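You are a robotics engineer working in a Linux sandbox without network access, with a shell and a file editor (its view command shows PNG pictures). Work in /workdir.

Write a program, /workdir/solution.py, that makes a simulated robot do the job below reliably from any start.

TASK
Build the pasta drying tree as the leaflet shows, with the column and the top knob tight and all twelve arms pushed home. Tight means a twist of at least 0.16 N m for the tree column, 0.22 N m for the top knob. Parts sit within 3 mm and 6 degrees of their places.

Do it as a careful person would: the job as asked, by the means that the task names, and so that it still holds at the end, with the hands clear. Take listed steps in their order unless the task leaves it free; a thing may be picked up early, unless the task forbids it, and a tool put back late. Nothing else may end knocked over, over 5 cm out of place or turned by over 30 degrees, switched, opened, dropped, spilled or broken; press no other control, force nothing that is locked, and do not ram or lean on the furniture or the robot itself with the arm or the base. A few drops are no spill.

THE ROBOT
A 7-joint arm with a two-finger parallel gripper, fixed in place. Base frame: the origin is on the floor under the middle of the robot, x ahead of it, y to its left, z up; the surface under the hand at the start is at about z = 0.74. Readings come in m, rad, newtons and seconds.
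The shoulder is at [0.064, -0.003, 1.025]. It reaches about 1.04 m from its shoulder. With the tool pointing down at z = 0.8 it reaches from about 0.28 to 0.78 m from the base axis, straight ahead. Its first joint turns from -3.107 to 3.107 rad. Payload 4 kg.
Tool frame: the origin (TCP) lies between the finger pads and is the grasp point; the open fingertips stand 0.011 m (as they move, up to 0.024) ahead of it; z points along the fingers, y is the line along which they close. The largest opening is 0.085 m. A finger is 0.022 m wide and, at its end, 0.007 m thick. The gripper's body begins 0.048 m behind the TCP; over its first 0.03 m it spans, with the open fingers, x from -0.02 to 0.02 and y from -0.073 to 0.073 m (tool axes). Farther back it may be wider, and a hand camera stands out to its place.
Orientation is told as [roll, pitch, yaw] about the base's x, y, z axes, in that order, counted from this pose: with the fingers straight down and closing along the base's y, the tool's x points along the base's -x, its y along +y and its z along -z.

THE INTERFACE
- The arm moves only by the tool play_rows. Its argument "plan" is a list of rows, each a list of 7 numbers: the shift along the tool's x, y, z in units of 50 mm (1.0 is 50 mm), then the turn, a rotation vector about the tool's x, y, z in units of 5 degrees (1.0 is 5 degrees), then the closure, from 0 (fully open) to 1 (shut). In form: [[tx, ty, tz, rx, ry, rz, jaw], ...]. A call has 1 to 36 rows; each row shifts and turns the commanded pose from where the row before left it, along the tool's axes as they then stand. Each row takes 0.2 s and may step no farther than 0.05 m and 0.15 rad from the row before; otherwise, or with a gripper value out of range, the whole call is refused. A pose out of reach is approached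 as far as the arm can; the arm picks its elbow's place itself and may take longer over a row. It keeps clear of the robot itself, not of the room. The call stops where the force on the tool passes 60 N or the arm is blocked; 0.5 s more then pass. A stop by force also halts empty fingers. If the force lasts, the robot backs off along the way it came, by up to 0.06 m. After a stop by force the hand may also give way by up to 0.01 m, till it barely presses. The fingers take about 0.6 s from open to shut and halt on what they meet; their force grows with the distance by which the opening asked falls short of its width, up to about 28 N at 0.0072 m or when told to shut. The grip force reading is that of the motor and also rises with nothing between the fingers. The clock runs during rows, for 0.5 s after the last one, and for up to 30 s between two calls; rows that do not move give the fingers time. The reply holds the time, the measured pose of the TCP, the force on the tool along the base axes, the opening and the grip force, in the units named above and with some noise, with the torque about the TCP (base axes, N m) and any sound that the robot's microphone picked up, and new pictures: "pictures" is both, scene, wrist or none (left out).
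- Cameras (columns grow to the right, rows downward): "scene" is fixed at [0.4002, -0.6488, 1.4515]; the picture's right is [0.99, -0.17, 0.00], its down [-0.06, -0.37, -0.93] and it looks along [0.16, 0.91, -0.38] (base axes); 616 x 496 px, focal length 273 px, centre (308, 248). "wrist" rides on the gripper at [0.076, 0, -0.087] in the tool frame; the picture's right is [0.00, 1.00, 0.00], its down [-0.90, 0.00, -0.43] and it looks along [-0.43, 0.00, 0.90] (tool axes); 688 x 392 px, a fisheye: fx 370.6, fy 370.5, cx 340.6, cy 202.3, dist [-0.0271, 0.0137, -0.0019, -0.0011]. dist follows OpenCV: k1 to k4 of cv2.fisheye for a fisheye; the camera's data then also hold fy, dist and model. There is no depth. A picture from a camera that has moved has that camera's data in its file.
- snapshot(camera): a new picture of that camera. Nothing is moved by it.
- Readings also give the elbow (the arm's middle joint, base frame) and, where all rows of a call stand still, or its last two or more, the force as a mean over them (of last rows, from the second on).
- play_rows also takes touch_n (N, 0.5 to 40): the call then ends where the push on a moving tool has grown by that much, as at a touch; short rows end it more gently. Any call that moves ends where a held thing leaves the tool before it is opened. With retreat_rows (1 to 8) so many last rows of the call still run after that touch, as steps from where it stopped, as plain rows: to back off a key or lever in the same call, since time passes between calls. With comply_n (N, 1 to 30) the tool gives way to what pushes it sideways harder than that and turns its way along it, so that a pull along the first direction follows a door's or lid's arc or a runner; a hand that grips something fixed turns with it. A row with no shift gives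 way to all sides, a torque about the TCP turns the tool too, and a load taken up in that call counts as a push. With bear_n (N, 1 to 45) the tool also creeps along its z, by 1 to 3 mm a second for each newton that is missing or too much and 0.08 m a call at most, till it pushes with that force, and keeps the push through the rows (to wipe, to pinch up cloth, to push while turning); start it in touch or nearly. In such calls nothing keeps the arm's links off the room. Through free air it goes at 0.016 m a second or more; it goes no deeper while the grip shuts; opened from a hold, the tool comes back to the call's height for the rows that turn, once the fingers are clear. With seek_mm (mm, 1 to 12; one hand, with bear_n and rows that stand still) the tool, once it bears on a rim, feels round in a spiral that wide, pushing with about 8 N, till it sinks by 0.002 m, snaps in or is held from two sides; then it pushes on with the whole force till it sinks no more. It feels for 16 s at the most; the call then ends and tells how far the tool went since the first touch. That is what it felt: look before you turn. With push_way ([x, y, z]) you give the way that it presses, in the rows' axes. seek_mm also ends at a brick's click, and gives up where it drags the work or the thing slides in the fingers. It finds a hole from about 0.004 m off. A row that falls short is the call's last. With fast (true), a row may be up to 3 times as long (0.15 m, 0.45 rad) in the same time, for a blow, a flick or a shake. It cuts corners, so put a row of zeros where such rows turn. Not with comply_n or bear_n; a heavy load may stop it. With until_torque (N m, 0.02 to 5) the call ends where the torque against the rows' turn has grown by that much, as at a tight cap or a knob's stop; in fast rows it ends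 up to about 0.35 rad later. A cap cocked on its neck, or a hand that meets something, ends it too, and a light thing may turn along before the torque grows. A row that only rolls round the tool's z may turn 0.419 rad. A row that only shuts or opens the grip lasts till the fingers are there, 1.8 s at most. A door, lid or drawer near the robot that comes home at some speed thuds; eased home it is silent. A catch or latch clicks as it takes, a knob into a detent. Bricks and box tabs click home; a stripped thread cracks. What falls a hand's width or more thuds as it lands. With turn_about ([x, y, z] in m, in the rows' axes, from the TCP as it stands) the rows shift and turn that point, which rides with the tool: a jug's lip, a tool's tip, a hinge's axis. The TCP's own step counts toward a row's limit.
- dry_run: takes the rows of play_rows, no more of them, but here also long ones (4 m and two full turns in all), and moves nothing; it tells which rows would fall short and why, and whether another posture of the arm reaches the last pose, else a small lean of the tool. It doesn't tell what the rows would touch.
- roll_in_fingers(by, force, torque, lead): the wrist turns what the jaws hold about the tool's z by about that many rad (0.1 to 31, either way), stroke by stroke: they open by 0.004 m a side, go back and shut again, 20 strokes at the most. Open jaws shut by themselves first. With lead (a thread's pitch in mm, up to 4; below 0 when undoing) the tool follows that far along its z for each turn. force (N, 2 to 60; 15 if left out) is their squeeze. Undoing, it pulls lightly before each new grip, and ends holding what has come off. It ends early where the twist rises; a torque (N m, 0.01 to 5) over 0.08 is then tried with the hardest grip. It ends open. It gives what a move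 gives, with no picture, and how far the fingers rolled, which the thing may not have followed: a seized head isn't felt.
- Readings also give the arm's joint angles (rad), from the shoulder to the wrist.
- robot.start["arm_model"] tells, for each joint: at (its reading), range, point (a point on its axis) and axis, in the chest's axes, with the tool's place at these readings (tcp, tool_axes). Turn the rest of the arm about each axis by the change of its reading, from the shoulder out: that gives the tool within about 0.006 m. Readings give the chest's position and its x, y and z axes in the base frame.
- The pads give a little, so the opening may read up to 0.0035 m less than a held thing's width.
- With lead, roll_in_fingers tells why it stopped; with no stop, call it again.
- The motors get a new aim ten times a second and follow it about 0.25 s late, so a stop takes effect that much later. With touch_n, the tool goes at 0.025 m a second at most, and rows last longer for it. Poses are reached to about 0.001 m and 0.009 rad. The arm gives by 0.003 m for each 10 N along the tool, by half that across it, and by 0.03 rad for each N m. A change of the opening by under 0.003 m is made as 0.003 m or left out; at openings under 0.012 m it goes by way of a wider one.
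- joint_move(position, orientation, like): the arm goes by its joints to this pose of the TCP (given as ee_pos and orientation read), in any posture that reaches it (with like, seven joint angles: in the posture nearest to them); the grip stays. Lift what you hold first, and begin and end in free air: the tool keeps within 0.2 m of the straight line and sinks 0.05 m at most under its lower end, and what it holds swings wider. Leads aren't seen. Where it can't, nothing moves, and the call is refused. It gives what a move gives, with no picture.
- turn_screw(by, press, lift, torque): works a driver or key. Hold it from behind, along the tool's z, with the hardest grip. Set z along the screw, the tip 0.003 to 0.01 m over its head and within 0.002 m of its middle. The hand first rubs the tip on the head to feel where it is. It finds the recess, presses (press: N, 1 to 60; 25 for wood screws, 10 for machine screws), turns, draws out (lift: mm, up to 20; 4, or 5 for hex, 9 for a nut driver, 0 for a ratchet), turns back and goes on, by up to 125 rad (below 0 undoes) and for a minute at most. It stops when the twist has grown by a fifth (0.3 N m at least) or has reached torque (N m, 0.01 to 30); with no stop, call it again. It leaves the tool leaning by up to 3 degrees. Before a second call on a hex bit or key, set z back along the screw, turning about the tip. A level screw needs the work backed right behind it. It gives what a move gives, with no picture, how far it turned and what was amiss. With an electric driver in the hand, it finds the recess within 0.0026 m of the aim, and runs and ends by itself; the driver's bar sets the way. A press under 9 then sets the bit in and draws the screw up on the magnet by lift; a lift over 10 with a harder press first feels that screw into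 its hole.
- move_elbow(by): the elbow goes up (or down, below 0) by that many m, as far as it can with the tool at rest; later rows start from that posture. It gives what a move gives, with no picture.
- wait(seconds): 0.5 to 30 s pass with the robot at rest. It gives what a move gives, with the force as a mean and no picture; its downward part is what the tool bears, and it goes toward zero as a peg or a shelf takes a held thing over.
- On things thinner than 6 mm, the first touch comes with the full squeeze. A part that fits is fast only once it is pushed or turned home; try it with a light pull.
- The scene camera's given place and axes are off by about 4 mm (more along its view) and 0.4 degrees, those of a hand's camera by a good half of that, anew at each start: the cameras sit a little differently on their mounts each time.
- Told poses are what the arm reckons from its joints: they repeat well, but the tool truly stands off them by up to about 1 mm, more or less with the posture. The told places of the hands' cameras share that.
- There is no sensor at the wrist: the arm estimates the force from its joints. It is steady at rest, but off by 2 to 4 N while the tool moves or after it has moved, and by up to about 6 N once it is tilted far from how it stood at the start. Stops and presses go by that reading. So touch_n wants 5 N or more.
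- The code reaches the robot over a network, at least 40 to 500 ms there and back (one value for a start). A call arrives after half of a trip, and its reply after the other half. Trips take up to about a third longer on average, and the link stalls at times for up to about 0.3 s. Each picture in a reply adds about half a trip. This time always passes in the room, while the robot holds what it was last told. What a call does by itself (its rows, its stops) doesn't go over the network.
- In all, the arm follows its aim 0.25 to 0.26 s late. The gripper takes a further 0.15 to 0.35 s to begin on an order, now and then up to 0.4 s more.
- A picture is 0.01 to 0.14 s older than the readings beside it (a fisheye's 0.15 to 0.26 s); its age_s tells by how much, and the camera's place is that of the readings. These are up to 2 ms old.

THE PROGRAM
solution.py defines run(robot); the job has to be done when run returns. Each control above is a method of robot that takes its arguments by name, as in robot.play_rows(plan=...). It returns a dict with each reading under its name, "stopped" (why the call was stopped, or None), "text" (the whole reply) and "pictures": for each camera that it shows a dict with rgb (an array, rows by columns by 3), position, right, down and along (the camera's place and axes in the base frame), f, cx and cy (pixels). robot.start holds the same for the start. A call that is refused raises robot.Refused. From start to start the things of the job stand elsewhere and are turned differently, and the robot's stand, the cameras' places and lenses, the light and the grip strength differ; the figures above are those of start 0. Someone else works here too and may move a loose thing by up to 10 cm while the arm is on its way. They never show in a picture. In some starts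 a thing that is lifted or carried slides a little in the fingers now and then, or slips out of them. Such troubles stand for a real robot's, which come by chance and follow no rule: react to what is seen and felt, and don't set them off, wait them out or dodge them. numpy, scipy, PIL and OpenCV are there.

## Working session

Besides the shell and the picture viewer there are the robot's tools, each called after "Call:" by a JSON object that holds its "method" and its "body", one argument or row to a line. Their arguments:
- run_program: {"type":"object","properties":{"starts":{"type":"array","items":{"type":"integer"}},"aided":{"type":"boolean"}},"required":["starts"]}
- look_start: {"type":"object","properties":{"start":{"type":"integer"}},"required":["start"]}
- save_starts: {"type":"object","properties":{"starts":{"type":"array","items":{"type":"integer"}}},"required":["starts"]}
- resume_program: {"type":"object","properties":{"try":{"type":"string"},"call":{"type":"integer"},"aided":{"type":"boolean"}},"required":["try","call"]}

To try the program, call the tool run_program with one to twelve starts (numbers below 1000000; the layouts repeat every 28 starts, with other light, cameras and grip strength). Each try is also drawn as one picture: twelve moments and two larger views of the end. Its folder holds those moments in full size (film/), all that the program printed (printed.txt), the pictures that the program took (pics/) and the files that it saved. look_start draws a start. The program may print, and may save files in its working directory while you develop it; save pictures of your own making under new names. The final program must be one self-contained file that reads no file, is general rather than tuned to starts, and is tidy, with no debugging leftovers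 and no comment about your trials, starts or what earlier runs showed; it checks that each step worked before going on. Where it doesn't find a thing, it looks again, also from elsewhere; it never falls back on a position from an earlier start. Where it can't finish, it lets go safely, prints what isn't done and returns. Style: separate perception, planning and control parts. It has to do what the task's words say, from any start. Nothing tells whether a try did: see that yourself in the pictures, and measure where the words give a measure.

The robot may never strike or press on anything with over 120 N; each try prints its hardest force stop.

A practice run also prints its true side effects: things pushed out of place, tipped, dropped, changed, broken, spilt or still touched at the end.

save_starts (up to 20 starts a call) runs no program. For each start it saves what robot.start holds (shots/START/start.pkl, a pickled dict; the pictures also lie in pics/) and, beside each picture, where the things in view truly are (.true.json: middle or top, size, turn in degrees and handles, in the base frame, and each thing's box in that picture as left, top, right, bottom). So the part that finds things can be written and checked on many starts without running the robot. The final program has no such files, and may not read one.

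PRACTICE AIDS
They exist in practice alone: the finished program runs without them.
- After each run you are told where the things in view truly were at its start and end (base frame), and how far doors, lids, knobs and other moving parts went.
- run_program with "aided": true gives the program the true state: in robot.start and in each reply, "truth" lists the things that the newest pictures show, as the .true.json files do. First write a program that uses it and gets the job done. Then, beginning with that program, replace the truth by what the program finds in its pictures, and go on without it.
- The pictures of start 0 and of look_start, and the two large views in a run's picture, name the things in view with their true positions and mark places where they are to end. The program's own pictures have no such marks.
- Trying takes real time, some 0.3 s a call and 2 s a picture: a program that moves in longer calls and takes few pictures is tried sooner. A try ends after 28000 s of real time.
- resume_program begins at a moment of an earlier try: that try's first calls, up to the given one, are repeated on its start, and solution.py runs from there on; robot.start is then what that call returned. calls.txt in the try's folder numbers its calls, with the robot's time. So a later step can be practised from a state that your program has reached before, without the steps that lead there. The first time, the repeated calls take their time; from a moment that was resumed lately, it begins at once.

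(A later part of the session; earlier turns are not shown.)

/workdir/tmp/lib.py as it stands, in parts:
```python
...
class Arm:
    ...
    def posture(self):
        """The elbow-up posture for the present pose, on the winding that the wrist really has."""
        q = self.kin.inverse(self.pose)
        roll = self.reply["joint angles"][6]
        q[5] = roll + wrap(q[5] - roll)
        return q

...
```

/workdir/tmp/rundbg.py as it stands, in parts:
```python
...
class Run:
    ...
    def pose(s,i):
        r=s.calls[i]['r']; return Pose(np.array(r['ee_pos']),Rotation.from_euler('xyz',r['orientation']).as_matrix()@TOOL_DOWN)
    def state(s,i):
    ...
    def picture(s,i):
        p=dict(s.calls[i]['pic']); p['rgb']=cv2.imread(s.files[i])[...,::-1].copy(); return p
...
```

```bash
cd /workdir/runs; n=$(grep -n "STEP fitting arm 2 of the top" 069_start614/trace.txt | head -1 | cut -d: -f1); sed -n "$n,\$p" 069_start614/trace.txt | grep -v "sitting\|   yaw" | cut -c1-170 | head -230
```

```text
[488 1287s c93] STEP fitting arm 2 of the top hub
[488 1287s c93] pick arm 1.05 lean 0.97 [21.9  0.  93.8]
[493 1302s c94] refit arm 0.94 [-0.1 -1.6  0. ] [0.1088 0.7703 0.746 ]
[493 1302s c94]    anew 1.11 26.00 lean 0.97 [ 21.9   0.  123.8]
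[499 1311s c94] held arm 0.25 1.00 foot [-1.2  0.2 -0.3] tip -0.24 11.90
[501 1318s c95] held arm 0.53 0.53 foot [0.1 0.4 0.8] tip 0.19 11.90
[501 1318s c95]    sighted tree 0.81 [ 0.4  1.2 -0.5]
[501 1318s c95]    hole 0.48 0.95 0.00 1.20
[503 1322s c96]    press 25.00 at 24.50 F [-0.1 -0.4  0.7]
[503 1322s c96] probe [0. 0. 0.]
[504 1324s c96]    press 14.00 at 13.99 F [ 2.4  1.  -1.5]
[505 1325s c96]    press 11.50 at 11.59 F [ 1.4  1.9 -0.7]
[506 1326s c96]    press 7.00 at 6.78 F [0.  0.9 0.3]
[507 1328s c96]    press 2.50 at 2.68 F [0.2 1.2 1. ]
[508 1329s c96]    press -2.50 at -2.24 F [1.8 0.2 1.5]
[509 1330s c96]    press -6.50 at -3.84 F [ 6.8 -0.1  2.7]
[510 1331s c96]    press -4.34 at -2.54 F [4.8 0.7 2.2]
[511 1332s c96]    press -3.04 at -2.42 F [ 3.1 -0.9  2.3]
[512 1333s c96]    press -2.92 at -2.33 F [ 1.1 -0.6  2. ]
[515 1337s c96]    hanging 0.73 0.04 3.39 0.09
[515 1337s c96] STEP fitting arm 3 of the top hub
[515 1337s c96] pick arm 0.92 lean 1.12 [ 22.3   0.  105.7]
[520 1351s c97] refit arm 0.96 [-0.2312  0.4766  0.    ] [0.8385 0.1243 0.746 ]
[520 1351s c97]    anew 0.95 26.00 lean 1.12 [ 22.3   0.  105.7]
[525 1359s c97] held arm 0.96 0.96 foot [-0.6 -0.  -0.1] tip -0.08 11.60
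[526 1361s c97]    ! play_rows stopped in row 7: the held thing left the tool
[526 1361s c97] TROUBLE the arm has left the fingers
[546 1396s c99]    sighted tree 0.59 [-0.2  1.4 -0.5]
[546 1396s c99]    sighted tree 0.74 [-0.   1.4 -0.4]
[546 1396s c99] tree [ 0.2633 -0.341   0.    ] [0.413  0.3741 0.74  ]
[546 1396s c99] stock a0.95 a0.87
[546 1396s c99] pick arm 0.96 lean 1.47 [21.   0.  82.4]
[550 1409s c102] refit arm 1.00 [-1.1462 -0.3449  0.    ] [ 0.7014 -0.0449  0.746 ]
[550 1409s c102]    anew 0.97 26.00 lean 1.47 [21.   0.  82.4]
[555 1416s c103] held arm 0.99 0.97 foot [ 0.3 -0.3  0.3] tip 0.14 11.90
[557 1423s c103] held arm 0.34 0.88 foot [ 78.8   0.6 -14.8] tip -6.51 11.60
[557 1423s c103] TROUBLE the arm has shifted in the fingers
[558 1429s c104]    ! play_rows heard: thud, thud, thud, thud
[584 1473s c105]    sighted tree 0.69 [ 0.4  0.9 -0.6]
[584 1473s c105]    sighted tree 0.62 [-0.3  1.1 -0.8]
[584 1473s c105] tree [-0.5004  0.252   0.    ] [0.438  0.4049 0.74  ]
[584 1473s c105] stock a1.00 a1.00
[584 1473s c105] pick arm 1.54 lean 1.37 [21.7  0.  84.9]
[588 1490s c114] refit arm 1.00 [-2.5 -0.3 -0.8] [ 0.6737 -0.0724  0.746 ]
[588 1490s c114]    anew 1.55 26.00 lean 1.37 [21.7  0.  84.9]
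[592 1497s c115]    ! play_rows stopped in row 6: the held thing left the tool
[592 1497s c115] TROUBLE the arm has left the fingers
[613 1532s c116]    sighted tree 0.61 [-0.1  1.1 -0.4]
[613 1532s c116]    sighted tree 0.40 [-0.6  1.2 -2.4]
[613 1532s c116] tree [ 0.1236 -0.1423  0.    ] [0.4382 0.4048 0.74  ]
[613 1532s c116] stock a0.98 a0.96
[613 1532s c116] pick arm -0.17 lean 0.97 [ 21.9   0.  158.8]
[617 1544s c121] refit arm 0.98 [-0.5 -0.1 -3.6] [0.1862 0.5519 0.746 ]
[617 1544s c121] pick arm -1.19 lean 2.17 [ 21.9   0.  131.2]
[622 1562s c123] refit arm 1.00 [-1.8 -1.2  0. ] [0.6294 0.5316 0.746 ]
[622 1562s c123]    anew -0.94 26.00 lean 2.02 [22.3  0.  99.3]
[628 1571s c123] held arm 0.25 1.00 foot [-0.2  0.6 -0.1] tip -0.01 11.90
[636 1588s c127] held arm 0.38 0.86 foot [-0.2 -0.8 -0.2] tip -0.17 11.90
[636 1588s c127]    sighted tree 0.83 [-0.2  0.7 -0.4]
[636 1588s c127]    hole 0.32 0.39 0.50 1.60
[640 1596s c128]    sighted tree 0.96 [ 0.5  2.  -0.4]
[640 1596s c128]    sighted tree 0.95 [ 0.7  2.  -0.2]
[640 1596s c128] tree [-0.9675  0.2947  0.    ] [0.437 0.405 0.74 ]
[642 1604s c128]    press 25.00 at 24.49 F [1.2 0.5 0.3]
[642 1604s c128] probe [0. 0. 0.]
[643 1606s c128]    press 14.00 at 14.86 F [ 2.4 -0.4 -0.6]
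[644 1607s c128]    press 11.50 at 12.24 F [ 1.6 -0.9 -0.5]
[645 1608s c128]    press 7.00 at 7.68 F [ 2.3 -0.5 -0.6]
[646 1609s c128]    press 2.50 at 3.72 F [ 2.1  0.3 -1. ]
[647 1611s c128]    press -2.50 at -1.02 F [ 2.2 -0.4 -0.5]
[648 1612s c128]    press -6.50 at -3.12 F [ 6.5 -0.7  1.7]
[649 1613s c128]    press -3.62 at -1.24 F [ 4.3 -0.6  1.1]
[650 1614s c128]    press -1.74 at -1.00 F [1.4 0.9 1. ]
[653 1618s c128]    hanging 0.92 -0.16 3.50 -0.16
[653 1618s c128] STEP fitting arm 4 of the top hub
[657 1629s c131] refit arm 0.99 [-1.1725  0.1728  0.    ] [0.185  0.5521 0.746 ]
[657 1629s c131] shove [185.  552.1 746. ] [248.2 489.1 766.9] [-46.5  38.    0. ] 0.00 [ 0.6  0.8  0.   0.8 -0.6  0.2  0.2 -0.2 -1. ]
[665 1648s c134] shoved [ 0.5 -0.  -0.2] [-3.6  0.3 -1.7]
[691 1690s c136]    sighted tree 0.87 [-0.1  1.7 -0.6]
[691 1690s c136]    sighted tree 0.86 [ 0.2  1.5 -0.7]
[691 1690s c136] tree [ 0.0194 -0.126   0.    ] [0.437  0.4049 0.74  ]
[691 1690s c136] stock a0.99
[691 1690s c136] pick arm -0.65 lean 1.27 [ 22.2   0.  152.2]
[695 1706s c142] refit arm 1.00 [-0.0353  0.4235  0.    ] [0.1373 0.5993 0.746 ]
[700 1715s c143] refit arm 1.00 [ 0.4979 -0.303   0.    ] [0.1378 0.599  0.746 ]
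[700 1715s c143] shove [137.8 599.  746. ] [204.  531.7 766.7] [-68.8  58.    0. ] 0.00 [ 0.6  0.8  0.   0.8 -0.6  0.   0.   0.  -1. ]
[708 1735s c146] shoved [-0.   1.   2.7] [-1.  -1.6  4.2]
[734 1780s c148]    sighted tree 0.86 [-0.3  1.6 -0.6]
[734 1780s c148]    sighted tree 0.88 [-0.   1.6 -0.8]
[734 1780s c148] tree [0.1537 0.0077 0.    ] [0.4372 0.4049 0.74  ]
[734 1780s c148] stock a1.00
[734 1780s c148] pick arm 0.76 lean 1.47 [ 21.    0.  112.4]
[738 1797s c155] refit arm 1.00 [ 0.9967 -0.7321  0.    ] [0.067  0.6602 0.746 ]
[738 1797s c155]    anew 0.84 26.00 lean 1.47 [ 21.    0.  112.4]
[743 1805s c155] held arm 0.25 1.00 foot [0.7 0.8 0.2] tip -0.18 11.60
[745 1813s c156] held arm 0.30 1.00 foot [ 0.1 -0.9  0.4] tip 0.23 11.60
[745 1813s c156]    sighted tree 0.83 [ 0.3  0.9 -0.8]
[745 1813s c156]    hole 0.44 0.94 -0.50 0.40
[747 1817s c156]    press 25.00 at 24.97 F [ 0.6 -0.8 -0.7]
[747 1817s c156] probe [0. 0. 0.]
[748 1819s c156]    press 14.00 at 14.36 F [-0.2  1.3 -2.2]
[749 1820s c157]    press 11.50 at 11.62 F [-1.9  0.2 -1.2]
[750 1821s c157]    press 7.00 at 7.10 F [ 0.4  1.  -1.6]
[751 1822s c157]    press 2.50 at 2.86 F [-0.2 -0.4 -0.1]
[752 1824s c157]    press -2.50 at 0.28 F [ 3.5  0.  -0.6]
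[753 1825s c157]    press -0.22 at 0.36 F [ 1.6 -0.4 -0.7]
[756 1829s c157]    hanging 0.65 0.69 3.60 0.21
[756 1829s c157] STEP checking that all arms are home
[764 1842s c157]    sighted tree 0.76 [ 0.4  0.8 -0.6]
[764 1842s c157]    sighted tree 0.87 [-0.5  0.8 -0.8]
[764 1842s c157]    sighted tree 0.69 [-0.2  0.5 -0.6]
[764 1842s c157]    sighted tree 0.59 [0.3 1.3 0.1]
[764 1842s c157]    hanging 0.85 1.41 3.89 0.93
[764 1842s c157]    hanging 0.10 -1.16 3.48 -0.86
[764 1842s c157]    hanging 0.96 0.35 4.51 1.10
[764 1842s c157]    hanging 0.06 -0.40 3.64 -1.44
[764 1842s c157]    hanging 0.05 -2.01 3.54 -0.12
[764 1842s c157]    hanging 0.05 -0.51 3.45 2.54
[764 1842s c157]    hanging 0.05 -0.24 3.50 0.55
[764 1842s c157]    hanging 0.91 3.36 3.94 0.29
[764 1842s c157]    hanging 0.04 3.92 3.34 1.77
[764 1842s c157]    hanging 0.99 0.24 3.61 0.52
[764 1842s c157]    hanging 0.91 0.21 3.69 2.30
[764 1842s c157]    hanging 0.74 0.63 5.56 1.65
[769 1854s c160]    press 2.50 at 2.69 F [ 1.3  0.5 -0.1]
[770 1855s c160]    press -2.50 at 0.73 F [ 7.5  0.5 -0.1]
[771 1856s c160]    press 0.23 at 0.83 F [ 2.6 -0.3  1.6]
[774 1860s c160]    hanging 0.88 0.88 3.64 0.48
[774 1860s c160] TROUBLE no arm is seen where it can be picked up
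[795 1899s c164]    sighted tree 0.88 [-0.6  2.2 -0.4]
[795 1899s c164]    sighted tree 0.87 [-0.8  2.  -0.6]
[795 1899s c164] tree [0.5122 0.7004 0.    ] [0.4373 0.4048 0.74  ]
[795 1899s c164] stock a1.00 a0.97 a0.93 a0.89 a0.83
[803 1919s c171]    sighted tree 0.75 [-0.1 -0.3 -0.1]
[803 1919s c171]    sighted tree 0.81 [-0.5  0.9 -0.7]
[803 1919s c171]    sighted tree 0.74 [-0.   0.5 -0.6]
[803 1919s c171]    sighted tree 0.82 [ 0.4  1.  -0.4]
[803 1919s c171]    hanging 0.86 1.18 3.96 0.16
[803 1919s c171]    hanging 0.10 -1.09 3.58 -1.58
[803 1919s c171]    hanging 0.95 0.71 4.53 0.36
[803 1919s c171]    hanging 0.06 -0.35 3.63 -1.57
[803 1919s c171]    hanging 0.07 -3.88 3.53 0.84
[803 1919s c171]    hanging 0.05 -1.12 3.50 2.09
[803 1919s c171]    hanging 0.05 -0.24 3.49 0.49
[803 1919s c171]    hanging 0.91 1.18 3.64 0.21
[803 1919s c171]    hanging 0.04 3.68 3.36 1.50
[803 1919s c171]    hanging 0.98 0.22 3.76 0.21
[803 1919s c171]    hanging 0.92 -0.14 3.83 2.05
[803 1919s c171]    hanging 0.63 -0.83 4.96 0.96
[803 1919s c171] pick arm 1.09 lean 0.97 [ 21.9   0.  123.8]
[807 1933s c175] refit arm 0.95 [-0.9795 -0.6596  0.    ] [0.3677 0.5207 0.746 ]
[807 1933s c175]    anew 1.12 26.00 lean 1.12 [ 22.3   0.  135.7]
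[812 1941s c175]    ! play_rows stopped in row 7: the held thing left the tool
[812 1941s c175] TROUBLE the arm has left the fingers
[832 1977s c178]    sighted tree 0.90 [-0.6  1.7 -0.3]
[832 1977s c178]    sighted tree 0.87 [ 0.1  2.1 -0.6]
[832 1977s c178] tree [ 0.3354 -0.155   0.    ] [0.4375 0.4044 0.74  ]
[832 1977s c178] stock a0.96 a0.92 a0.91 a0.90 a0.81
[840 1994s c183]    sighted tree 0.71 [ 0.1 -0.4 -0.3]
[840 1994s c183]    sighted tree 0.77 [ 0.   0.8 -0.2]
[840 1994s c183]    sighted tree 0.74 [-0.3  0.4 -0.5]
[840 1994s c183]    sighted tree 0.74 [ 0.2  0.9 -0.5]
[840 1994s c183]    hanging 0.87 0.62 3.77 0.14
[840 1994s c183]    hanging 0.08 -1.31 3.66 -1.39
[840 1994s c183]    hanging 0.96 0.75 4.26 0.38
[840 1994s c183]    hanging 0.04 -0.47 3.51 0.91
[840 1994s c183]    hanging 0.06 -2.76 3.49 0.23
[840 1994s c183]    hanging 0.06 -1.88 3.58 1.01
[840 1994s c183]    hanging 0.04 -0.23 3.49 0.29
[840 1994s c183]    hanging 0.87 0.24 3.54 0.18
[840 1994s c183]    hanging 0.04 3.72 3.31 1.69
[840 1994s c183]    hanging 0.99 -0.16 3.65 0.08
[840 1994s c183]    hanging 0.90 -1.07 3.93 2.16
[840 1994s c183]    hanging 0.57 -2.60 4.47 0.79
[840 1994s c183] pick arm 1.15 lean 0.97 [ 21.9   0.  108.8]
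[844 2009s c187] refit arm 0.96 [-0.4999  0.3007  0.    ] [0.3582 0.5087 0.746 ]
[844 2009s c187]    anew 1.17 26.00 lean 0.97 [ 21.9   0.  108.8]
[849 2017s c187] held arm 0.26 0.99 foot [-0.3  0.   0. ] tip 0.00 11.60
[850 2022s c188]    ! play_rows heard: thud, thud
[851 2022s c188] held arm 0.70 0.78 foot [-0.1  0.1  0.1] tip -0.02 11.60
[851 2022s c188]    sighted tree 0.89 [ 0.2  1.7 -0.1]
[851 2022s c188]    hole 0.53 0.94 -1.00 1.60
[853 2027s c188]    press 25.00 at 25.08 F [2.4 0.8 0.1]
[853 2027s c188] probe [0. 0. 0.]
[854 2029s c188]    press 14.00 at 13.81 F [-0.2  0.9 -2.2]
[855 2030s c188]    press 11.50 at 11.41 F [ 0.2 -1.1 -1.3]
[856 2031s c188]    press 7.00 at 6.39 F [-0.1 -1.2  0. ]
[857 2032s c188]    press 2.50 at 2.86 F [-0.5 -1.5 -1. ]
[858 2034s c188]    press -2.50 at -1.50 F [ 1.6  0.1 -0.9]
[859 2035s c188]    press -6.50 at -1.74 F [ 7.5  0.7 -1.6]
[860 2036s c188]    press -2.24 at -1.58 F [ 0.3 -0.7 -2.3]
[863 2040s c188]    hanging 0.85 -1.82 3.35 -0.55
[863 2040s c188] pick arm 0.18 lean 1.12 [ 22.3   0.  135.7]
[867 2051s c189] refit arm 0.89 [ 0.5 -0.  -2.3] [0.5722 0.2667 0.7519]
[867 2051s c189]    anew -0.11 26.00 lean 1.47 [ 21.    0.  127.4]
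[873 2061s c189] held arm 0.51 0.98 foot [ 0.2 -0.2  1.6] tip 0.47 11.60
[875 2066s c190] held arm 0.25 1.00 foot [-2.   0.2  1.1] tip 0.46 11.60
[875 2066s c190]    sighted tree 0.92 [ 0.4 -0.9  0.6]
[875 2066s c190]    hole 0.37 0.77 1.50 0.80
[877 2072s c191]    press 25.00 at 25.02 F [0.  0.3 1.6]
[877 2072s c191] probe [0. 0. 0.]
[878 2074s c191]    press 14.00 at 17.88 F [ 6.9  0.1 -1.8]
[879 2076s c191]    press 25.00 at 25.49 F [-3.2  1.2 -1.7]
[880 2077s c191]    press 25.00 at 25.40 F [-2.1  0.7 -1.2]
[880 2077s c191] probe [ 0.   0.  -1.8]
[881 2079s c191]    press 14.00 at 17.44 F [10.2 -0.3 -0.6]
[882 2080s c191]    press 25.00 at 25.09 F [ 0.7 -1.1 -0.9]
[883 2081s c191]    press 25.00 at 25.09 F [ 1.3 -1.6 -2. ]
[883 2081s c191] probe [0.  0.  1.8]
[884 2083s c191]    press 14.00 at 17.26 F [7.  1.3 2.8]
[885 2085s c191]    press 25.00 at 24.80 F [-0.4  2.   1.2]
[886 2086s c191]    press 25.00 at 24.60 F [1.7 1.6 1.6]
[886 2086s c191] probe [-0.2 -1.8  0. ]
[887 2088s c191]    press 14.00 at 17.58 F [5.  1.2 0.3]
[888 2089s c191]    press 25.00 at 24.77 F [-2.  -0.9  0.5]
[889 2090s c191]    press 25.00 at 25.21 F [-0.4 -1.2 -1.2]
[889 2090s c191] probe [0.2 1.8 0. ]
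[890 2092s c191]    press 14.00 at 17.83 F [ 7.2  1.5 -0.1]
[891 2093s c191]    press 25.00 at 25.42 F [-0.5  1.7  2.6]
[892 2094s c191]    press 25.00 at 25.10 F [0.5 2.5 3.1]
[892 2094s c191] probe [-0.2 -1.8 -1.8]
[893 2096s c191]    press 14.00 at 17.47 F [ 5.6 -2.4 -0.9]
[894 2098s c191]    press 25.00 at 24.50 F [-1.4 -1.1 -0.1]
[895 2099s c191]    press 25.00 at 24.92 F [-1.5 -3.3 -0.6]
[895 2099s c191] probe [ 0.2  1.8 -1.8]
[896 2101s c191]    press 14.00 at 17.40 F [ 6.2  1.4 -0.6]
[897 2102s c191]    press 25.00 at 24.61 F [ 0.7  2.  -2. ]
[898 2103s c191]    press 25.00 at 25.12 F [ 0.9  2.  -1.8]
[898 2103s c191] probe [-0.2 -1.8  1.8]
[899 2105s c191]    press 14.00 at 17.51 F [ 5.4 -0.5 -0.7]
```

View /workdir/runs/069_start614/film.png

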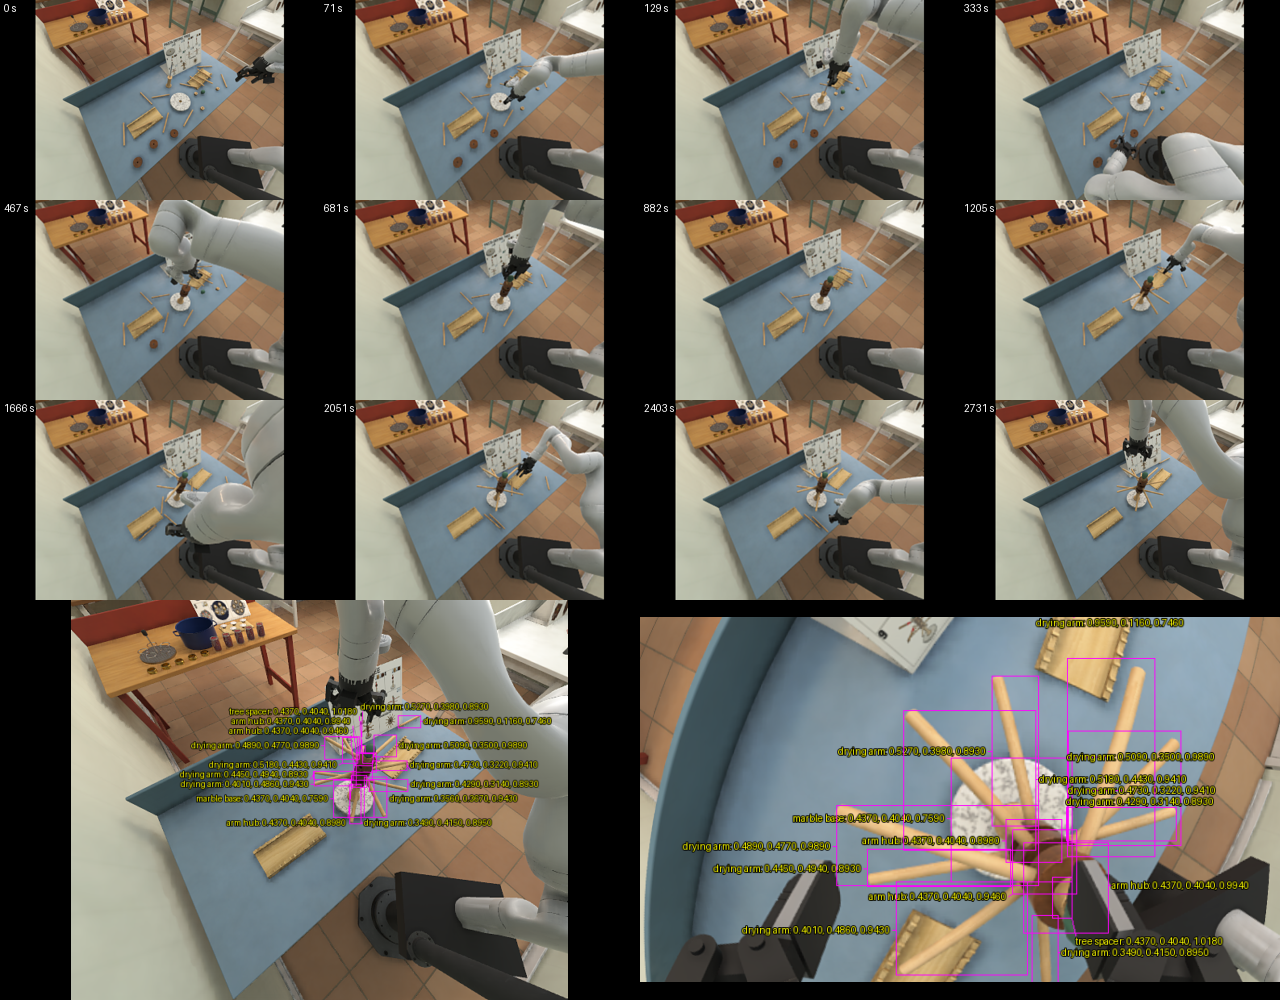

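```bash
cd /workdir/tmp; cat > v614.py <<'E'
from rundbg import *
r=Run('069_start614')
ims=[]
for i in (555,557):
    im=r.picture(i)['rgb'].copy(); cv2.putText(im,str(i),(5,20),0,0.7,(255,0,0),2); ims.append(cv2.resize(im,None,fx=1.5,fy=1.5))
cv2.imwrite('v.png',np.vstack(ims)[...,::-1])
for i in list(range(553,566)):
    c=r.calls[i]['r']; print(i,r.calls[i].keys() if i==553 else '',np.round(c['ee_pos'],4),np.round(c['orientation'],2),np.round(c['force'],1),c['width'],c['stopped'],np.round(c['joint angles'],2),np.round(c['elbow'],3))
E
python3 v614.py; cat ../src/20*.py | sed -n 250,501p
```

```text
553 dict_keys(['n', 'i', 'k', 'rows', 'r', 'state', 'pic']) [ 0.7039 -0.0442  0.7668] [ 0.  -0.1 -3. ] [-3.2  0.7 -1.6] 0.0119 None [-0.05  1.16  0.03  0.8  -0.01  1.28  0.2 ] [ 0.444 -0.025  1.194]
554  [ 0.7036 -0.044   0.8269] [ 0.  -0.1 -3. ] [-2.8 -0.1 -3.9] 0.0119 None [-0.05  1.09  0.03  0.75 -0.01  1.4   0.21] [ 0.432 -0.024  1.219]
555  [ 0.7035 -0.044   0.8265] [ 0.  -0.1 -3. ] [-2.8 -0.2 -3.7] 0.0119 None [-0.05  1.09  0.03  0.75 -0.01  1.4   0.21] [ 0.432 -0.024  1.219]
556  [0.3741 0.4607 1.0898] [-0.    0.06 -2.13] [-2.7 -0.1 -2.4] 0.0116 None [ 0.87  0.58 -0.2   0.94  0.11  1.58 -0.02] [0.211 0.172 1.378]
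557  [0.3743 0.4607 1.0895] [-0.    0.06 -2.13] [-2.6  0.1 -2.1] 0.0116 None [ 0.87  0.58 -0.2   0.94  0.11  1.58 -0.02] [0.212 0.172 1.378]
558  [ 0.6674 -0.0724  0.8253] [-0.    0.01 -3.14] [-3.6 -0.4 -2.6] 0.0116 None [-0.09  0.91  0.08  1.16 -0.08  1.07  0.17] [ 0.39  -0.034  1.284]
559  [ 0.6685 -0.0729  0.7997] [-0.    0.03  3.14] [-4.8 -0.3  1.9] 0.0116 None [-0.09  0.93  0.08  1.2  -0.08  0.99  0.17] [ 0.396 -0.035  1.275]
560  [ 0.668  -0.073   0.7882] [ 0.    0.02 -3.14] [-5.6  0.6 -2.6] 0.0116 stopped in row 5: the force on the tool changed by as much as was asked; the commanded pose now lies on the row's line, as far along as the tool got [-0.09  0.95  0.08  1.19 -0.08  0.98  0.17] [ 0.402 -0.035  1.268]
561  [ 0.6684 -0.0729  0.7901] [ 0.    0.01 -3.14] [-4.2 -0.1 -4. ] 0.0116 None [-0.08  0.96  0.08  1.18 -0.07  1.    0.17] [ 0.402 -0.034  1.267]
562  [ 0.6683 -0.0729  0.7901] [ 0.    0.01 -3.14] [-4.3  0.  -3.8] 0.0259 None [-0.08  0.96  0.08  1.18 -0.07  1.    0.17] [ 0.402 -0.034  1.267]
563  [ 0.6678 -0.0724  0.8407] [ 0.    0.01 -3.14] [-4.2 -0.2 -4.8] 0.0259 None [-0.08  0.89  0.08  1.14 -0.07  1.11  0.16] [ 0.386 -0.032  1.289]
564  [ 0.4394 -0.0816  1.1203] [ 0.   -0.    1.16] [-3.4 -0.7 -3.7] 0.0848 None [ 0.22  0.18  0.56  1.44 -0.1   1.55 -1.66] [0.14  0.012 1.438]
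565  [ 0.4396 -0.0816  1.1202] [ 0.   -0.    1.16] [-3.6 -1.  -3.7] 0.0848 None [ 0.22  0.18  0.56  1.44 -0.1   1.55 -1.65] [0.14  0.012 1.438]
                     if (edges := find_edges(part, view, scale * window)) is not None]
            if not found:
                break
            self.apply(self.solve(found, scale * window))
        for part in self.parts:
            part.support = support(part, self.views)

    def solve(self, found, window):
        """The robust least-squares step, in deviations, towards the edges."""
        rows, offsets, weights, spreads = [], [], [], []
        for i, edges in found:
            eye, count = edges.view.pose, len(edges.points)
            slope = edges.outward / edges.pixel_size[:, None]
            by_part = np.c_[slope, np.cross(edges.points - self.parts[i].middle, slope)]
            by_camera = -np.c_[slope @ eye.R, np.cross(edges.points - eye.p, slope) @ eye.R]
            row = np.zeros((count, len(self.moved)))
            row[:, self.slots[i]] = by_part @ self.freedoms[i]
            row[:, self.slots[-1]] = by_camera @ self.freedoms[-1]
            row[:, self.swell + i] = self.EDGE_NOISE
            rows.append(row)
            offsets.append(edges.offset - self.EDGE_NOISE * self.moved[self.swell + i])
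            weights.append(edges.strength * min(1, self.INDEPENDENT_POINTS / count) / self.EDGE_NOISE ** 2)
            spreads.append(np.maximum(0.8, 0.4 * window / edges.pixel_size))
        rows, offsets, weights, spreads = map(np.concatenate, (rows, offsets, weights, spreads))
        step = np.zeros(len(self.moved))
        for slack in (3, 2, 1, 1, 1):
            weighted = rows.T * (weights / (1 + ((offsets - rows @ step) / (slack * spreads)) ** 2) ** 2)
            step = np.linalg.solve(weighted @ rows + np.eye(len(step)), weighted @ offsets - self.moved)
        return step

    def apply(self, step):
        self.moved += step
        twists = [f @ step[slot] for f, slot in zip(self.freedoms, self.slots)]
        for part, twist in zip(self.parts, twists):
            part.pose = part.pose.turned(part.middle, twist[3:]).shifted(twist[:3])
        self.camera.mount = self.camera.mount @ Pose(twists[-1][:3], turn_matrix(twists[-1][3:]))


def fitted(part, ways, views, window):
    """A copy of the part, fitted to the views."""
    part = replace(part)
    OutlineFit([part], [ways], views).run(window)
    return part


def anywhere(deviation):
    return freedom(np.diag((deviation, deviation, 0.5 * deviation)))


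def sighted(part, views, least, trust=0.9):
    """The level shift of an upright part that the views show, or None if none shows it near its place.

    A view from the side is only believed across its line of sight.
    """
    weights, pulls = [], []
    for view in views:
        found = fitted(part, anywhere(0.003), [view], 0.006)
        shift, sight = found.pose.p - part.pose.p, unit(part.middle - view.pose.p)
        trace("   sighted", part.kind.name, found.support, np.array([shift @ unit(np.cross(UP, sight)), shift @ sight, shift[2]]) * 1e3)
        if found.support >= least and np.linalg.norm(shift) < 0.008:
            across = unit(np.cross(UP, sight))
            onward = np.cross(across, UP)
            weights.append(np.outer(across, across) + sight[2] ** 8 * np.outer(onward, onward))
            pulls.append(weights[-1] @ (shift - sight * shift[2] / min(sight[2], -0.5)))
    return np.linalg.solve(sum(weights) + (1 / trust - 1) * np.eye(3), sum(pulls)) if weights else None


def hinged(part, hinge, shifts, turns):
    """The freedom of a part to shift, and to turn about a point."""
    turns = np.array(turns)
    return np.c_[freedom(shifts), np.c_[np.cross(turns, part.middle - hinge), turns].T]


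def best_fit(guesses, ways, views, window, good):
    """The fit of the first guess, unless that is not good and the fit of another one is clearly better."""
    best = None
    for guess in guesses:
        found = fitted(guess, ways(guess), views, window)
        if best is None or found.support > best.support + 0.1:
            best = found
        if best.support >= good:
            break
    return best


def lengthwise_shift(arm, views, reach=0.08, step=0.002):
    """How far to slide an arm along itself onto the stretch that has its colour and its side edges."""
    marks = np.arange(-reach, ARM.length + reach, step)
    bar = Part(replace(ARM, profile=((marks[0], ARM.radius), (marks[-1], ARM.radius))), arm.pose)
    core, evidence = arm.pose.world(np.outer(marks, UP)), np.zeros(len(marks))
    for view in views:
        evidence -= 2 * view.shows(core) * (1 - view.read("wood", view.project(core[None]))[0])
        if edges := find_edges(bar, view, 0):
            np.add.at(evidence, np.argmin(np.abs(arm.pose.local(edges.points)[:, 2:] - marks), 1), edges.hits - 0.3)
    totals = np.convolve(evidence, np.ones(round(ARM.length / step)), "valid")
    shifts = marks[:len(totals)]
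    return shifts[np.argmax(totals - 60 * np.abs(shifts))]


def fitted_lengthwise(part, ways, views):
    """A fitted copy of the part; an arm whose sides fit but not its ends is tried further along as well."""
    first = fitted(part, ways(part), views, 0.006)
    if part.kind is ARM and 0.24 < first.support < 0.7 and abs(shift := lengthwise_shift(first, views)) > 0.004:
        second = fitted(replace(first, pose=first.pose.advanced(shift)), ways(first), views, 0.005)
        return second if second.support > first.support - 0.15 else first
    return first


def fitted_in_hand(part, tool, view, slides=(0.0,), tips=(0.0,)):
    """The best fit of a held part: it may sit aside with the pads, and have slid or tipped between them."""
    side, across, forward = tool.R.T
    pads, axis = tool.advanced(PAD_CENTRE).p, part.pose.axis
    if part.kind is ARM:
        normal = np.cross(across, axis)
        shifts, turns = [0.001 * across, 0.002 * axis, 0.0015 * normal], [0.02 * across, 0.005 * normal]
    else:
        shifts, turns = [0.001 * across, 0.002 * side, 0.002 * forward], [0.01 * across]
    guesses = [replace(part, pose=part.pose.turned(pads, tip * across).shifted(slide * axis))
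               for slide, tip in itertools.product(slides, tips)]
    return best_fit(guesses, lambda guess: hinged(guess, pads, shifts, turns), [view], 0.005, 0.4)


def seen_in_hand(part, tool, view):
    """A held part as the view shows it, however it has slipped; small changes in its distance are not believed."""
    if part.kind is ARM:
        return fitted_in_hand(part, tool, view, (0.0, lengthwise_shift(part, [view])), (0.0, -0.1, 0.1, -0.25, 0.25))
    slides = -np.arange(0, 0.036 if part.kind is COLUMN else 0.015, 0.007)
    found = fitted_in_hand(part, tool, view, slides, (0.0,) if part.kind is COLUMN else (0.0, -0.12, 0.12))
    sight = unit(part.pose.advanced(0.012).p - view.pose.p)
    found.pose = found.pose.shifted(-sight * np.clip((found.pose.p - part.pose.p) @ sight, -0.002, 0.002))
    return found


def sitting_in_hand(arm, tool, view, woodwork):
    """The held arm as the view shows it, or None if its colour or its edges are not about where they should be.

    Edges in front of other woodwork are left out.
    """
    plain = view.without(woodwork)
    found = fitted_in_hand(arm, tool, plain)
    core = found.pose.world(np.outer(np.arange(0.004, ARM.length - 0.003, 0.001), UP))
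    lit = view.shows(core) & (np.linalg.norm(core - tool.advanced(PAD_CENTRE).p, axis=1) > 0.03)
    gaps = np.sum(lit & (view.read("wood", view.project(core[None]))[0] < 0.5))
    _, stretches = stretch_support(found, [plain], (0.002, 0.158), (6, 16, 6))
    trace("   sitting", gaps, np.array(stretches) * 100, arm.pose.local(found.pose.p) * 1e3)
    sits = gaps <= 4 and min(stretches, default=1.0) > 0.35 and np.linalg.norm(found.pose.p - arm.pose.p) < 0.007
    return found if sits else None


def seen_in_hole(hole, views):
    """The arm that hangs in a hole, given by the pose of a level arm that is fully in; it may stand out."""
    way, mouth = hole.axis, hole.advanced(HUB.radius - HOLE_BOTTOM).p
    side = np.cross(UP, way)
    guesses = [hanging(hole.advanced(out), swing) for out in (0, 0.006, 0.012) for swing in (0, -0.05, 0.05)]
    shifts, turns = [0.003 * way, 0.001 * side, 0.0007 * UP], [0.03 * UP, 0.012 * side]
    return best_fit(guesses, lambda guess: hinged(guess, mouth, shifts, turns), views, 0.005, 0.6)


def laid_down(arm, views):
    """The arm laid level on one of the usual rests, if that fits the views about as well as its own pose."""
    rests = TABLE_Z + np.array([ARM.radius, ARM.radius + RACK_FLOOR, RACK_HEIGHT])
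    ends = np.maximum([arm.pose.p[2], arm.reversed().p[2]], rests[0])
    rest = rests[np.argmin(np.abs(rests - ends.mean()))]
    if np.abs(ends - rest).max() < 0.004:
        pose = holding(ARM.length / 2 * UP, at_height(arm.middle, rest), axes_along(at_height(arm.pose.axis, 0)))
        level = fitted(Part(ARM, pose), freedom(0.003 * np.eye(3)[:2], [0.03 * UP]), views, 0.003)
        if level.support > arm.support - 0.15:
            return level
    one, other = at_height(arm.pose.p, ends[0]), at_height(arm.reversed().p, ends[1])
    return replace(arm, pose=Pose(one, axes_along(other - one)))


def likeliest_rest(part, views, ground):
    """The part as it is, upright on this point of the ground, or lying there: whichever fits the views best."""
    def ways(guess):
        return anywhere(0.003) if guess.plumb else floating(guess, (0.005, 0.005, 0.003), 0.12)

    guesses = [part, Part(part.kind, upright(ground), part.support)]
    guesses += [lying(part.kind, ground, yaw) for yaw in np.arange(16) * np.pi / 8]
    fits = [fitted(guess, ways(guess), views, 0.006) for guess in guesses]
    best = np.argmax([fit.support + 0.12 * guess.plumb + 0.02 * (guess is part) for guess, fit in zip(guesses, fits)])
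    trace("   rests", best, np.array([fit.support for fit in fits]) * 100)
    rest = guesses[best] if guesses[best].plumb else fits[best]
    return turned_to_bore(rest, views) if part.kind is KNOB else rest


def turned_to_bore(knob, views):
    """The knob turned about its ball, on which it can rest, if the views show the dark mouth of its bore elsewhere."""
    yaws, tilts = np.radians(np.mgrid[0:360:5, 75:181:5]).reshape(2, -1)
    poses = holding(KNOB_CENTRE * UP, knob.pose.advanced(KNOB_CENTRE).p, about(2, yaws) @ about(1, tilts))
    ring, darkness = heading(np.arange(8) * np.pi / 4), 0.0
    for view in views:
        mouth, rim = (view.project(carried(poses, radius * ring)) for radius in (0.0015, 0.0075))
        shown = (dot(poses.axis, unit(poses.p - view.pose.p)) > 0.3) & (view.read("green", rim).min(1) > 0.5)
        darkness += shown * ramp(view.read("light", mouth).max(1) / (view.read("light", rim).min(1) + 1), 1, 0)
    pose = poses[np.argmax(darkness)]
    trace("   bore", darkness.max(), pose.axis * 100)
    return replace(knob, pose=pose) if darkness.max() > 0.35 and pose.axis @ knob.pose.axis < 0.95 else knob


def seen_lying(part, views):
    """A lying part as the views show it."""
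    found = fitted_lengthwise(part, lambda guess: floating(guess, (0.005, 0.005, 0.003), 0.04), views)
    return laid_down(found, views) if part.kind is ARM else found


def hole_contrast(hub, view, angles, rise=0.0, width=0.3):
    """How much darker it is just inside than just outside the rims of holes at these angles round a hub.

    Also returns how well the view shows each of these places.
    """
    around, rings = np.linspace(0, 2 * np.pi, 24, endpoint=False), []
    for radius in HOLE_RADIUS * np.array([1 - width, 1 + width]):
        side = HUB.radius * heading(angles[:, None] + np.arcsin(radius * np.cos(around) / HUB.radius))
        pixels = view.project(hub.pose.world(side + (HUB.length / 2 + rise + radius * np.sin(around))[:, None] * UP))
        rings.append((np.log(view.read("light", pixels) + 6), view.read("usable", pixels) > 0.99))
    shown = rings[0][1] & rings[1][1]
    contrast = (np.clip(rings[1][0] - rings[0][0], -0.6, 0.6) * shown).sum(1) / (shown.sum(1) + 1e-9)
    facing = dot(heading(angles), unit(hub.pose.local(view.pose.p) - HUB.radius * heading(angles)))
    return contrast, ramp(facing, 0.15, 0.8) * ramp(shown.mean(1), 0.6, 1.0)


def summit(score):
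    """Weights that pick out the top of a score."""
    return np.maximum(score - 0.8 * score.max(), 1e-12)


def hole_yaw(hub, views):
    """The turn about the hub's axis that brings its x onto a side hole, and the holes' contrast."""
    angles = np.radians(np.arange(0, 360, 0.5))
    total, weight = np.zeros(len(angles)), np.zeros(len(angles))
    for view in views:
        seen_there = fitted(hub, anywhere(0.0015), [view], 0.003)
        contrast, seen = hole_contrast(seen_there, view, angles, width=0.15)
        total, weight = total + seen * contrast, weight + seen
    contrast = total.reshape(4, -1).sum(0) / (weight.reshape(4, -1).sum(0) + 0.2)
    return float(np.angle(summit(contrast) @ np.exp(4j * angles[:len(contrast)])) / 4), float(contrast.max())


def hole_offset(hub, way, view):
    """By what turn round the hub and what rise the hole that faces this way is off its place, or None."""
    turns, rises = np.radians(np.arange(-12, 12.1, 0.5)), np.arange(-0.004, 0.0041, 0.0004)
    angles = bearing(way @ hub.pose.R) + turns
    contrast, seen = np.array([hole_contrast(hub, view, angles, rise, 0.12) for rise in rises]).transpose(1, 0, 2)
    best = np.unravel_index(np.argmax(contrast * (seen > 0)), contrast.shape)
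    trace("   hole", contrast[best], seen[best], np.degrees(turns[best[1]]), rises[best[0]] * 1e3)
    if contrast[best] < 0.2 or seen[best] < 0.4:
        return None
    weights = summit(contrast * (seen > 0))
    return np.average(turns, weights=weights.sum(0)), np.average(rises, weights=weights.sum(1))
```

View /workdir/tmp/v.png

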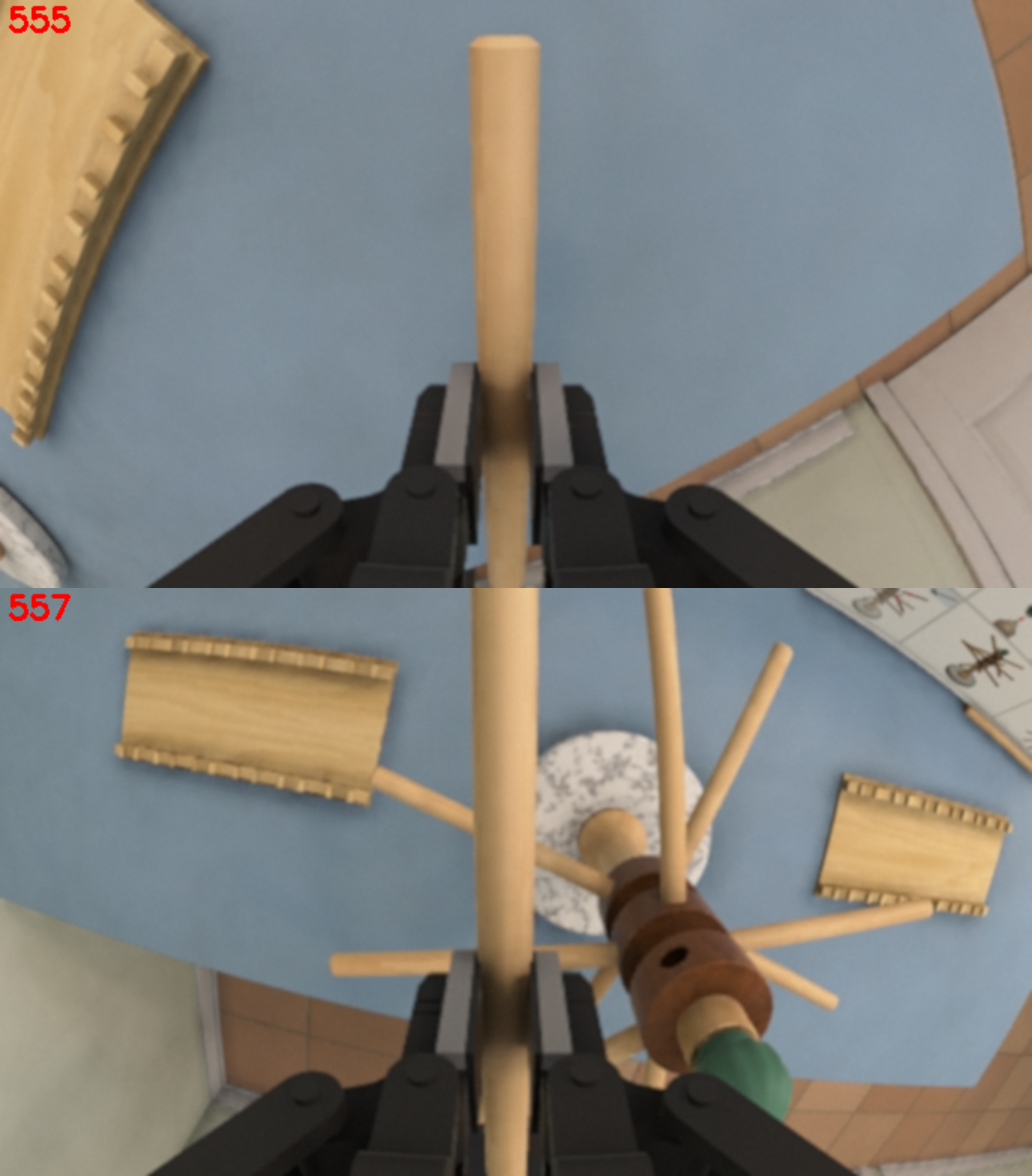

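```bash
cd /workdir/runs; grep -B1 "has shifted" 0[56]*/trace.txt | grep " held " | cut -c1-140; sed -n 120,233p ../src/40*.py
```

```text
056_start24/trace.txt-[319 991s c82] held arm 0.23 0.38 foot [73.2 -0.6 -5.9] tip 5.40 11.50
059_start28/trace.txt-[452 1292s c103] held arm 0.43 0.47 foot [-0.1  0.7 -0.4] tip -0.22 12.00
060_start29/trace.txt-[479 1316s c100] held arm 0.85 0.89 foot [0.1 0.5 0.4] tip -0.00 11.90
060_start30/trace.txt-[554 1439s c101] held arm 0.83 0.77 foot [ 1.5 -0.1 -1.3] tip -0.75 11.90
060_start32/trace.txt-[425 1358s c129] held arm 0.17 0.86 foot [-0.7 -0.5  0.5] tip 0.06 11.60
060_start32/trace.txt-[616 1746s c147] held arm 0.38 0.67 foot [ 1.1 -0.2 -1.2] tip -0.92 11.60
060_start32/trace.txt-[710 1944s c163] held arm 0.12 0.62 foot [ 0.5 -1.5 -0.3] tip -0.35 11.60
060_start34/trace.txt-[342 1131s c92] held arm 0.17 0.56 foot [ 81.8  -0.3 -13.9] tip -0.53 11.50
066_start40/trace.txt-[320 1122s c158] held arm 0.45 0.85 foot [0.2 0.3 0.1] tip 0.51 11.70
068_start36/trace.txt-[89 372s c65] held hub 0.21 0.39 foot [7.2 0.  4.8] tip -0.16 55.90
068_start501/trace.txt-[251 971s c69] held arm 0.99 0.99 foot [ 0.1 -0.1 -0.4] tip -0.20 12.00
068_start501/trace.txt-[380 1215s c78] held arm 0.32 0.47 foot [-0.9 -1.2 -1.5] tip -1.54 11.60
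068_start59/trace.txt-[519 1454s c131] held arm 0.42 0.46 foot [ 2.7  0.7 -1.1] tip -0.26 11.50
069_start610/trace.txt-[337 1092s c74] held arm 0.52 0.83 foot [-0.3 -0.6 -2.8] tip -0.73 12.10
069_start610/trace.txt-[446 1291s c85] held arm 0.40 0.41 foot [-0.1 -0.2 -0.3] tip 0.03 11.60
069_start610/trace.txt-[511 1407s c92] held arm 0.76 0.72 foot [ 0.2  0.2 -0.6] tip -0.06 12.10
069_start611/trace.txt-[476 1408s c97] held arm 0.63 0.70 foot [-0.6  0.6 -0.1] tip 0.01 11.90
069_start614/trace.txt-[557 1423s c103] held arm 0.34 0.88 foot [ 78.8   0.6 -14.8] tip -6.51 11.60
069_start614/trace.txt-[974 2245s c205] held arm 0.25 0.72 foot [-3.2  1.1 -5.1] tip -1.96 11.60
069_start615/trace.txt-[539 1531s c96] held arm 0.37 0.47 foot [-1.   0.3 -0.2] tip -0.11 11.70
        elbow, wrist, _ = self.forward(q)
        fore, upper = np.arange(6) / 6, np.array([0.15, 0.3, 0.45])
        pts = [elbow + t * (wrist - elbow) for t in fore] + [elbow + t * (self.shoulder - elbow) for t in upper]
        return clearance(np.stack(pts, -2), self.LINK_RADIUS + self.ELBOW_PLAY * (1 - np.r_[fore, upper]), obstacles)

    def gaps(self, q, spheres, obstacles):
        """The least room between the arm with these spheres on its tool, the obstacles and itself."""
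        elbow, _, poses = self.forward(q)
        pts, upper = carried(poses, spheres), (elbow - self.shoulder)[:, None]
        along = np.clip(dot(pts - self.shoulder, upper) / self.upper ** 2, 0, 1)
        own = np.linalg.norm(pts - self.shoulder - along[..., None] * upper, axis=-1) - spheres[:, 3] - self.LINK_RADIUS
        return np.min([own.min(1), clearance(pts, spheres[:, 3], obstacles + [self.MAST, self.HEAD]),
                       self.link_clearance(q, obstacles), 0.2 * (self.MAX_SWING - self.swing(q))], 0)

    def bearing_of(self, point):
        return bearing(np.asarray(point) - self.shoulder)

    def range_of(self, point):
        return level_distance(point, self.shoulder)


class RoadMap:
    """Finds a path between two postures that is straight in joint space from corner to corner."""

    MARGINS = ((0.02, 0.2), (0.008, 0.04))      # the room wanted, and how fast it has to grow from the ends
    EFFORT = np.array([1.6, 1.6, 1.2, 1.0, 1.0, 1.0])
    MAX_CHECKS = 500

    def __init__(self, kinematics, q_from, q_to, spheres, obstacles):
        self.kin, self.spheres, self.obstacles = kinematics, spheres, obstacles
        self.nodes = np.array([q_from, q_to])
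        self.end_gaps = self.kin.gaps(self.nodes, spheres, obstacles)
        self.end_places = carried(self.kin.forward(self.nodes)[2], spheres[::8])
        self.edges = {}

    def legs(self):
        """Dense stacks of tool poses from corner to corner, or None."""
        chain = [0, 1]
        if not self.clear(0, 1, 0):
            self.nodes = np.vstack([self.nodes, self.candidates()])
            chain = self.search(0) or self.search(1)
        return chain and [self.kin.forward(self.between(a, b, 0.01))[2] for a, b in zip(chain, chain[1:])]

    def candidates(self):
        """Postures beside both ends, and ones above the direct way that are drawn in or upright."""
        ends, found = self.nodes[:2], []
        poses = self.kin.forward(ends)[2]
        for way, distance in itertools.product(itertools.product((-1, 0, 1), (-1, 0, 1), (-1, 0)), (0.04, 0.11)):
            for rise in (0, distance):
                found.append(self.postures(poses.shifted(distance * poses.R @ unit(way) + rise * UP), ends))
        line = np.linspace(*ends, 5)
        poses = self.kin.forward(line)[2]
        righting = turn_matrix(unit(np.cross(poses.axis, -UP)) * np.arccos(np.clip(-poses.axis[:, 2:], -1, 1)))
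        for rise, inward, R in itertools.product(
                (0.03, 0.08, 0.15, 0.23, 0.32, 0.42), (0.0, 0.08, 0.17, 0.28, -0.08), (poses.R, righting @ poses.R)):
            found.append(self.postures(Pose(poses.p + rise * UP - inward * heading(line[:, 0]), R), line))
        q = np.vstack(found)
        q = np.vstack([q, q + np.random.default_rng(0).normal(0, (0.25, 0.15, 0.15, 0.3, 0.3, 0.8), q.shape)])
        return q[self.kin.margin(q) >= 0]

    def postures(self, poses, like):
        q = self.kin.inverse(poses)
        q[:, 5] = np.clip(like[:, 5] + wrap(q[:, 5] - like[:, 5]), self.kin.LOW[5], self.kin.HIGH[5])
        return q

    def free(self, q):
        """For each of the margins, which of the postures keep it."""
        places = carried(self.kin.forward(q)[2], self.spheres[::8])
        travel = np.linalg.norm(places[:, None] - self.end_places, axis=-1).mean(-1)
        gaps = self.kin.gaps(q, self.spheres, self.obstacles)
        return [gaps >= np.minimum(room, (self.end_gaps - 0.001 + growth * travel).min(1))
                for room, growth in self.MARGINS]

    def between(self, a, b, step):
        one, other = self.nodes[[a, b]]
        return np.linspace(one, other, int(np.abs(other - one).max() / step) + 2)

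    def clear(self, a, b, tier):
        edge = min(a, b), max(a, b)
        if edge not in self.edges:
            self.edges[edge] = [free.all() for free in self.free(self.between(a, b, 0.035))]
        return self.edges[edge][tier]

    def search(self, tier):
        """Grows a tree of nodes from each end, short detours first, until the two meet."""
        cost = np.linalg.norm((self.nodes[:, None] - self.nodes) * self.EFFORT, axis=-1)
        free, trees = self.free(self.nodes)[tier], ({0: None}, {1: None})
        order = [node for node in np.argsort(cost[0] + cost[1]) if free[node] and node > 1]
        limit = len(self.edges) + self.MAX_CHECKS
        for node in [1] + order[:30] + order[::7] + order:
            for end, tree in enumerate(trees):
                if node not in tree:
                    near = sorted(tree, key=lambda other: cost[node, other])[:2] + [end]
                    tree.update(itertools.islice(((node, other) for other in near if self.clear(node, other, tier)), 1))
            if node in trees[0] and node in trees[1]:
                return self.shortened(self.branch(trees[0], node)[::-1] + self.branch(trees[1], node)[1:], tier)
            if len(self.edges) > limit:
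                break
        return None

    @staticmethod
    def branch(tree, node):
        chain = [node]
        while tree[chain[-1]] is not None:
            chain.append(tree[chain[-1]])
        return chain

    def shortened(self, chain, tier):
        kept = chain[:1]
        while kept[-1] != chain[-1]:
            kept.append(next(node for node in chain[::-1] if self.clear(kept[-1], node, tier)))
        return kept
```

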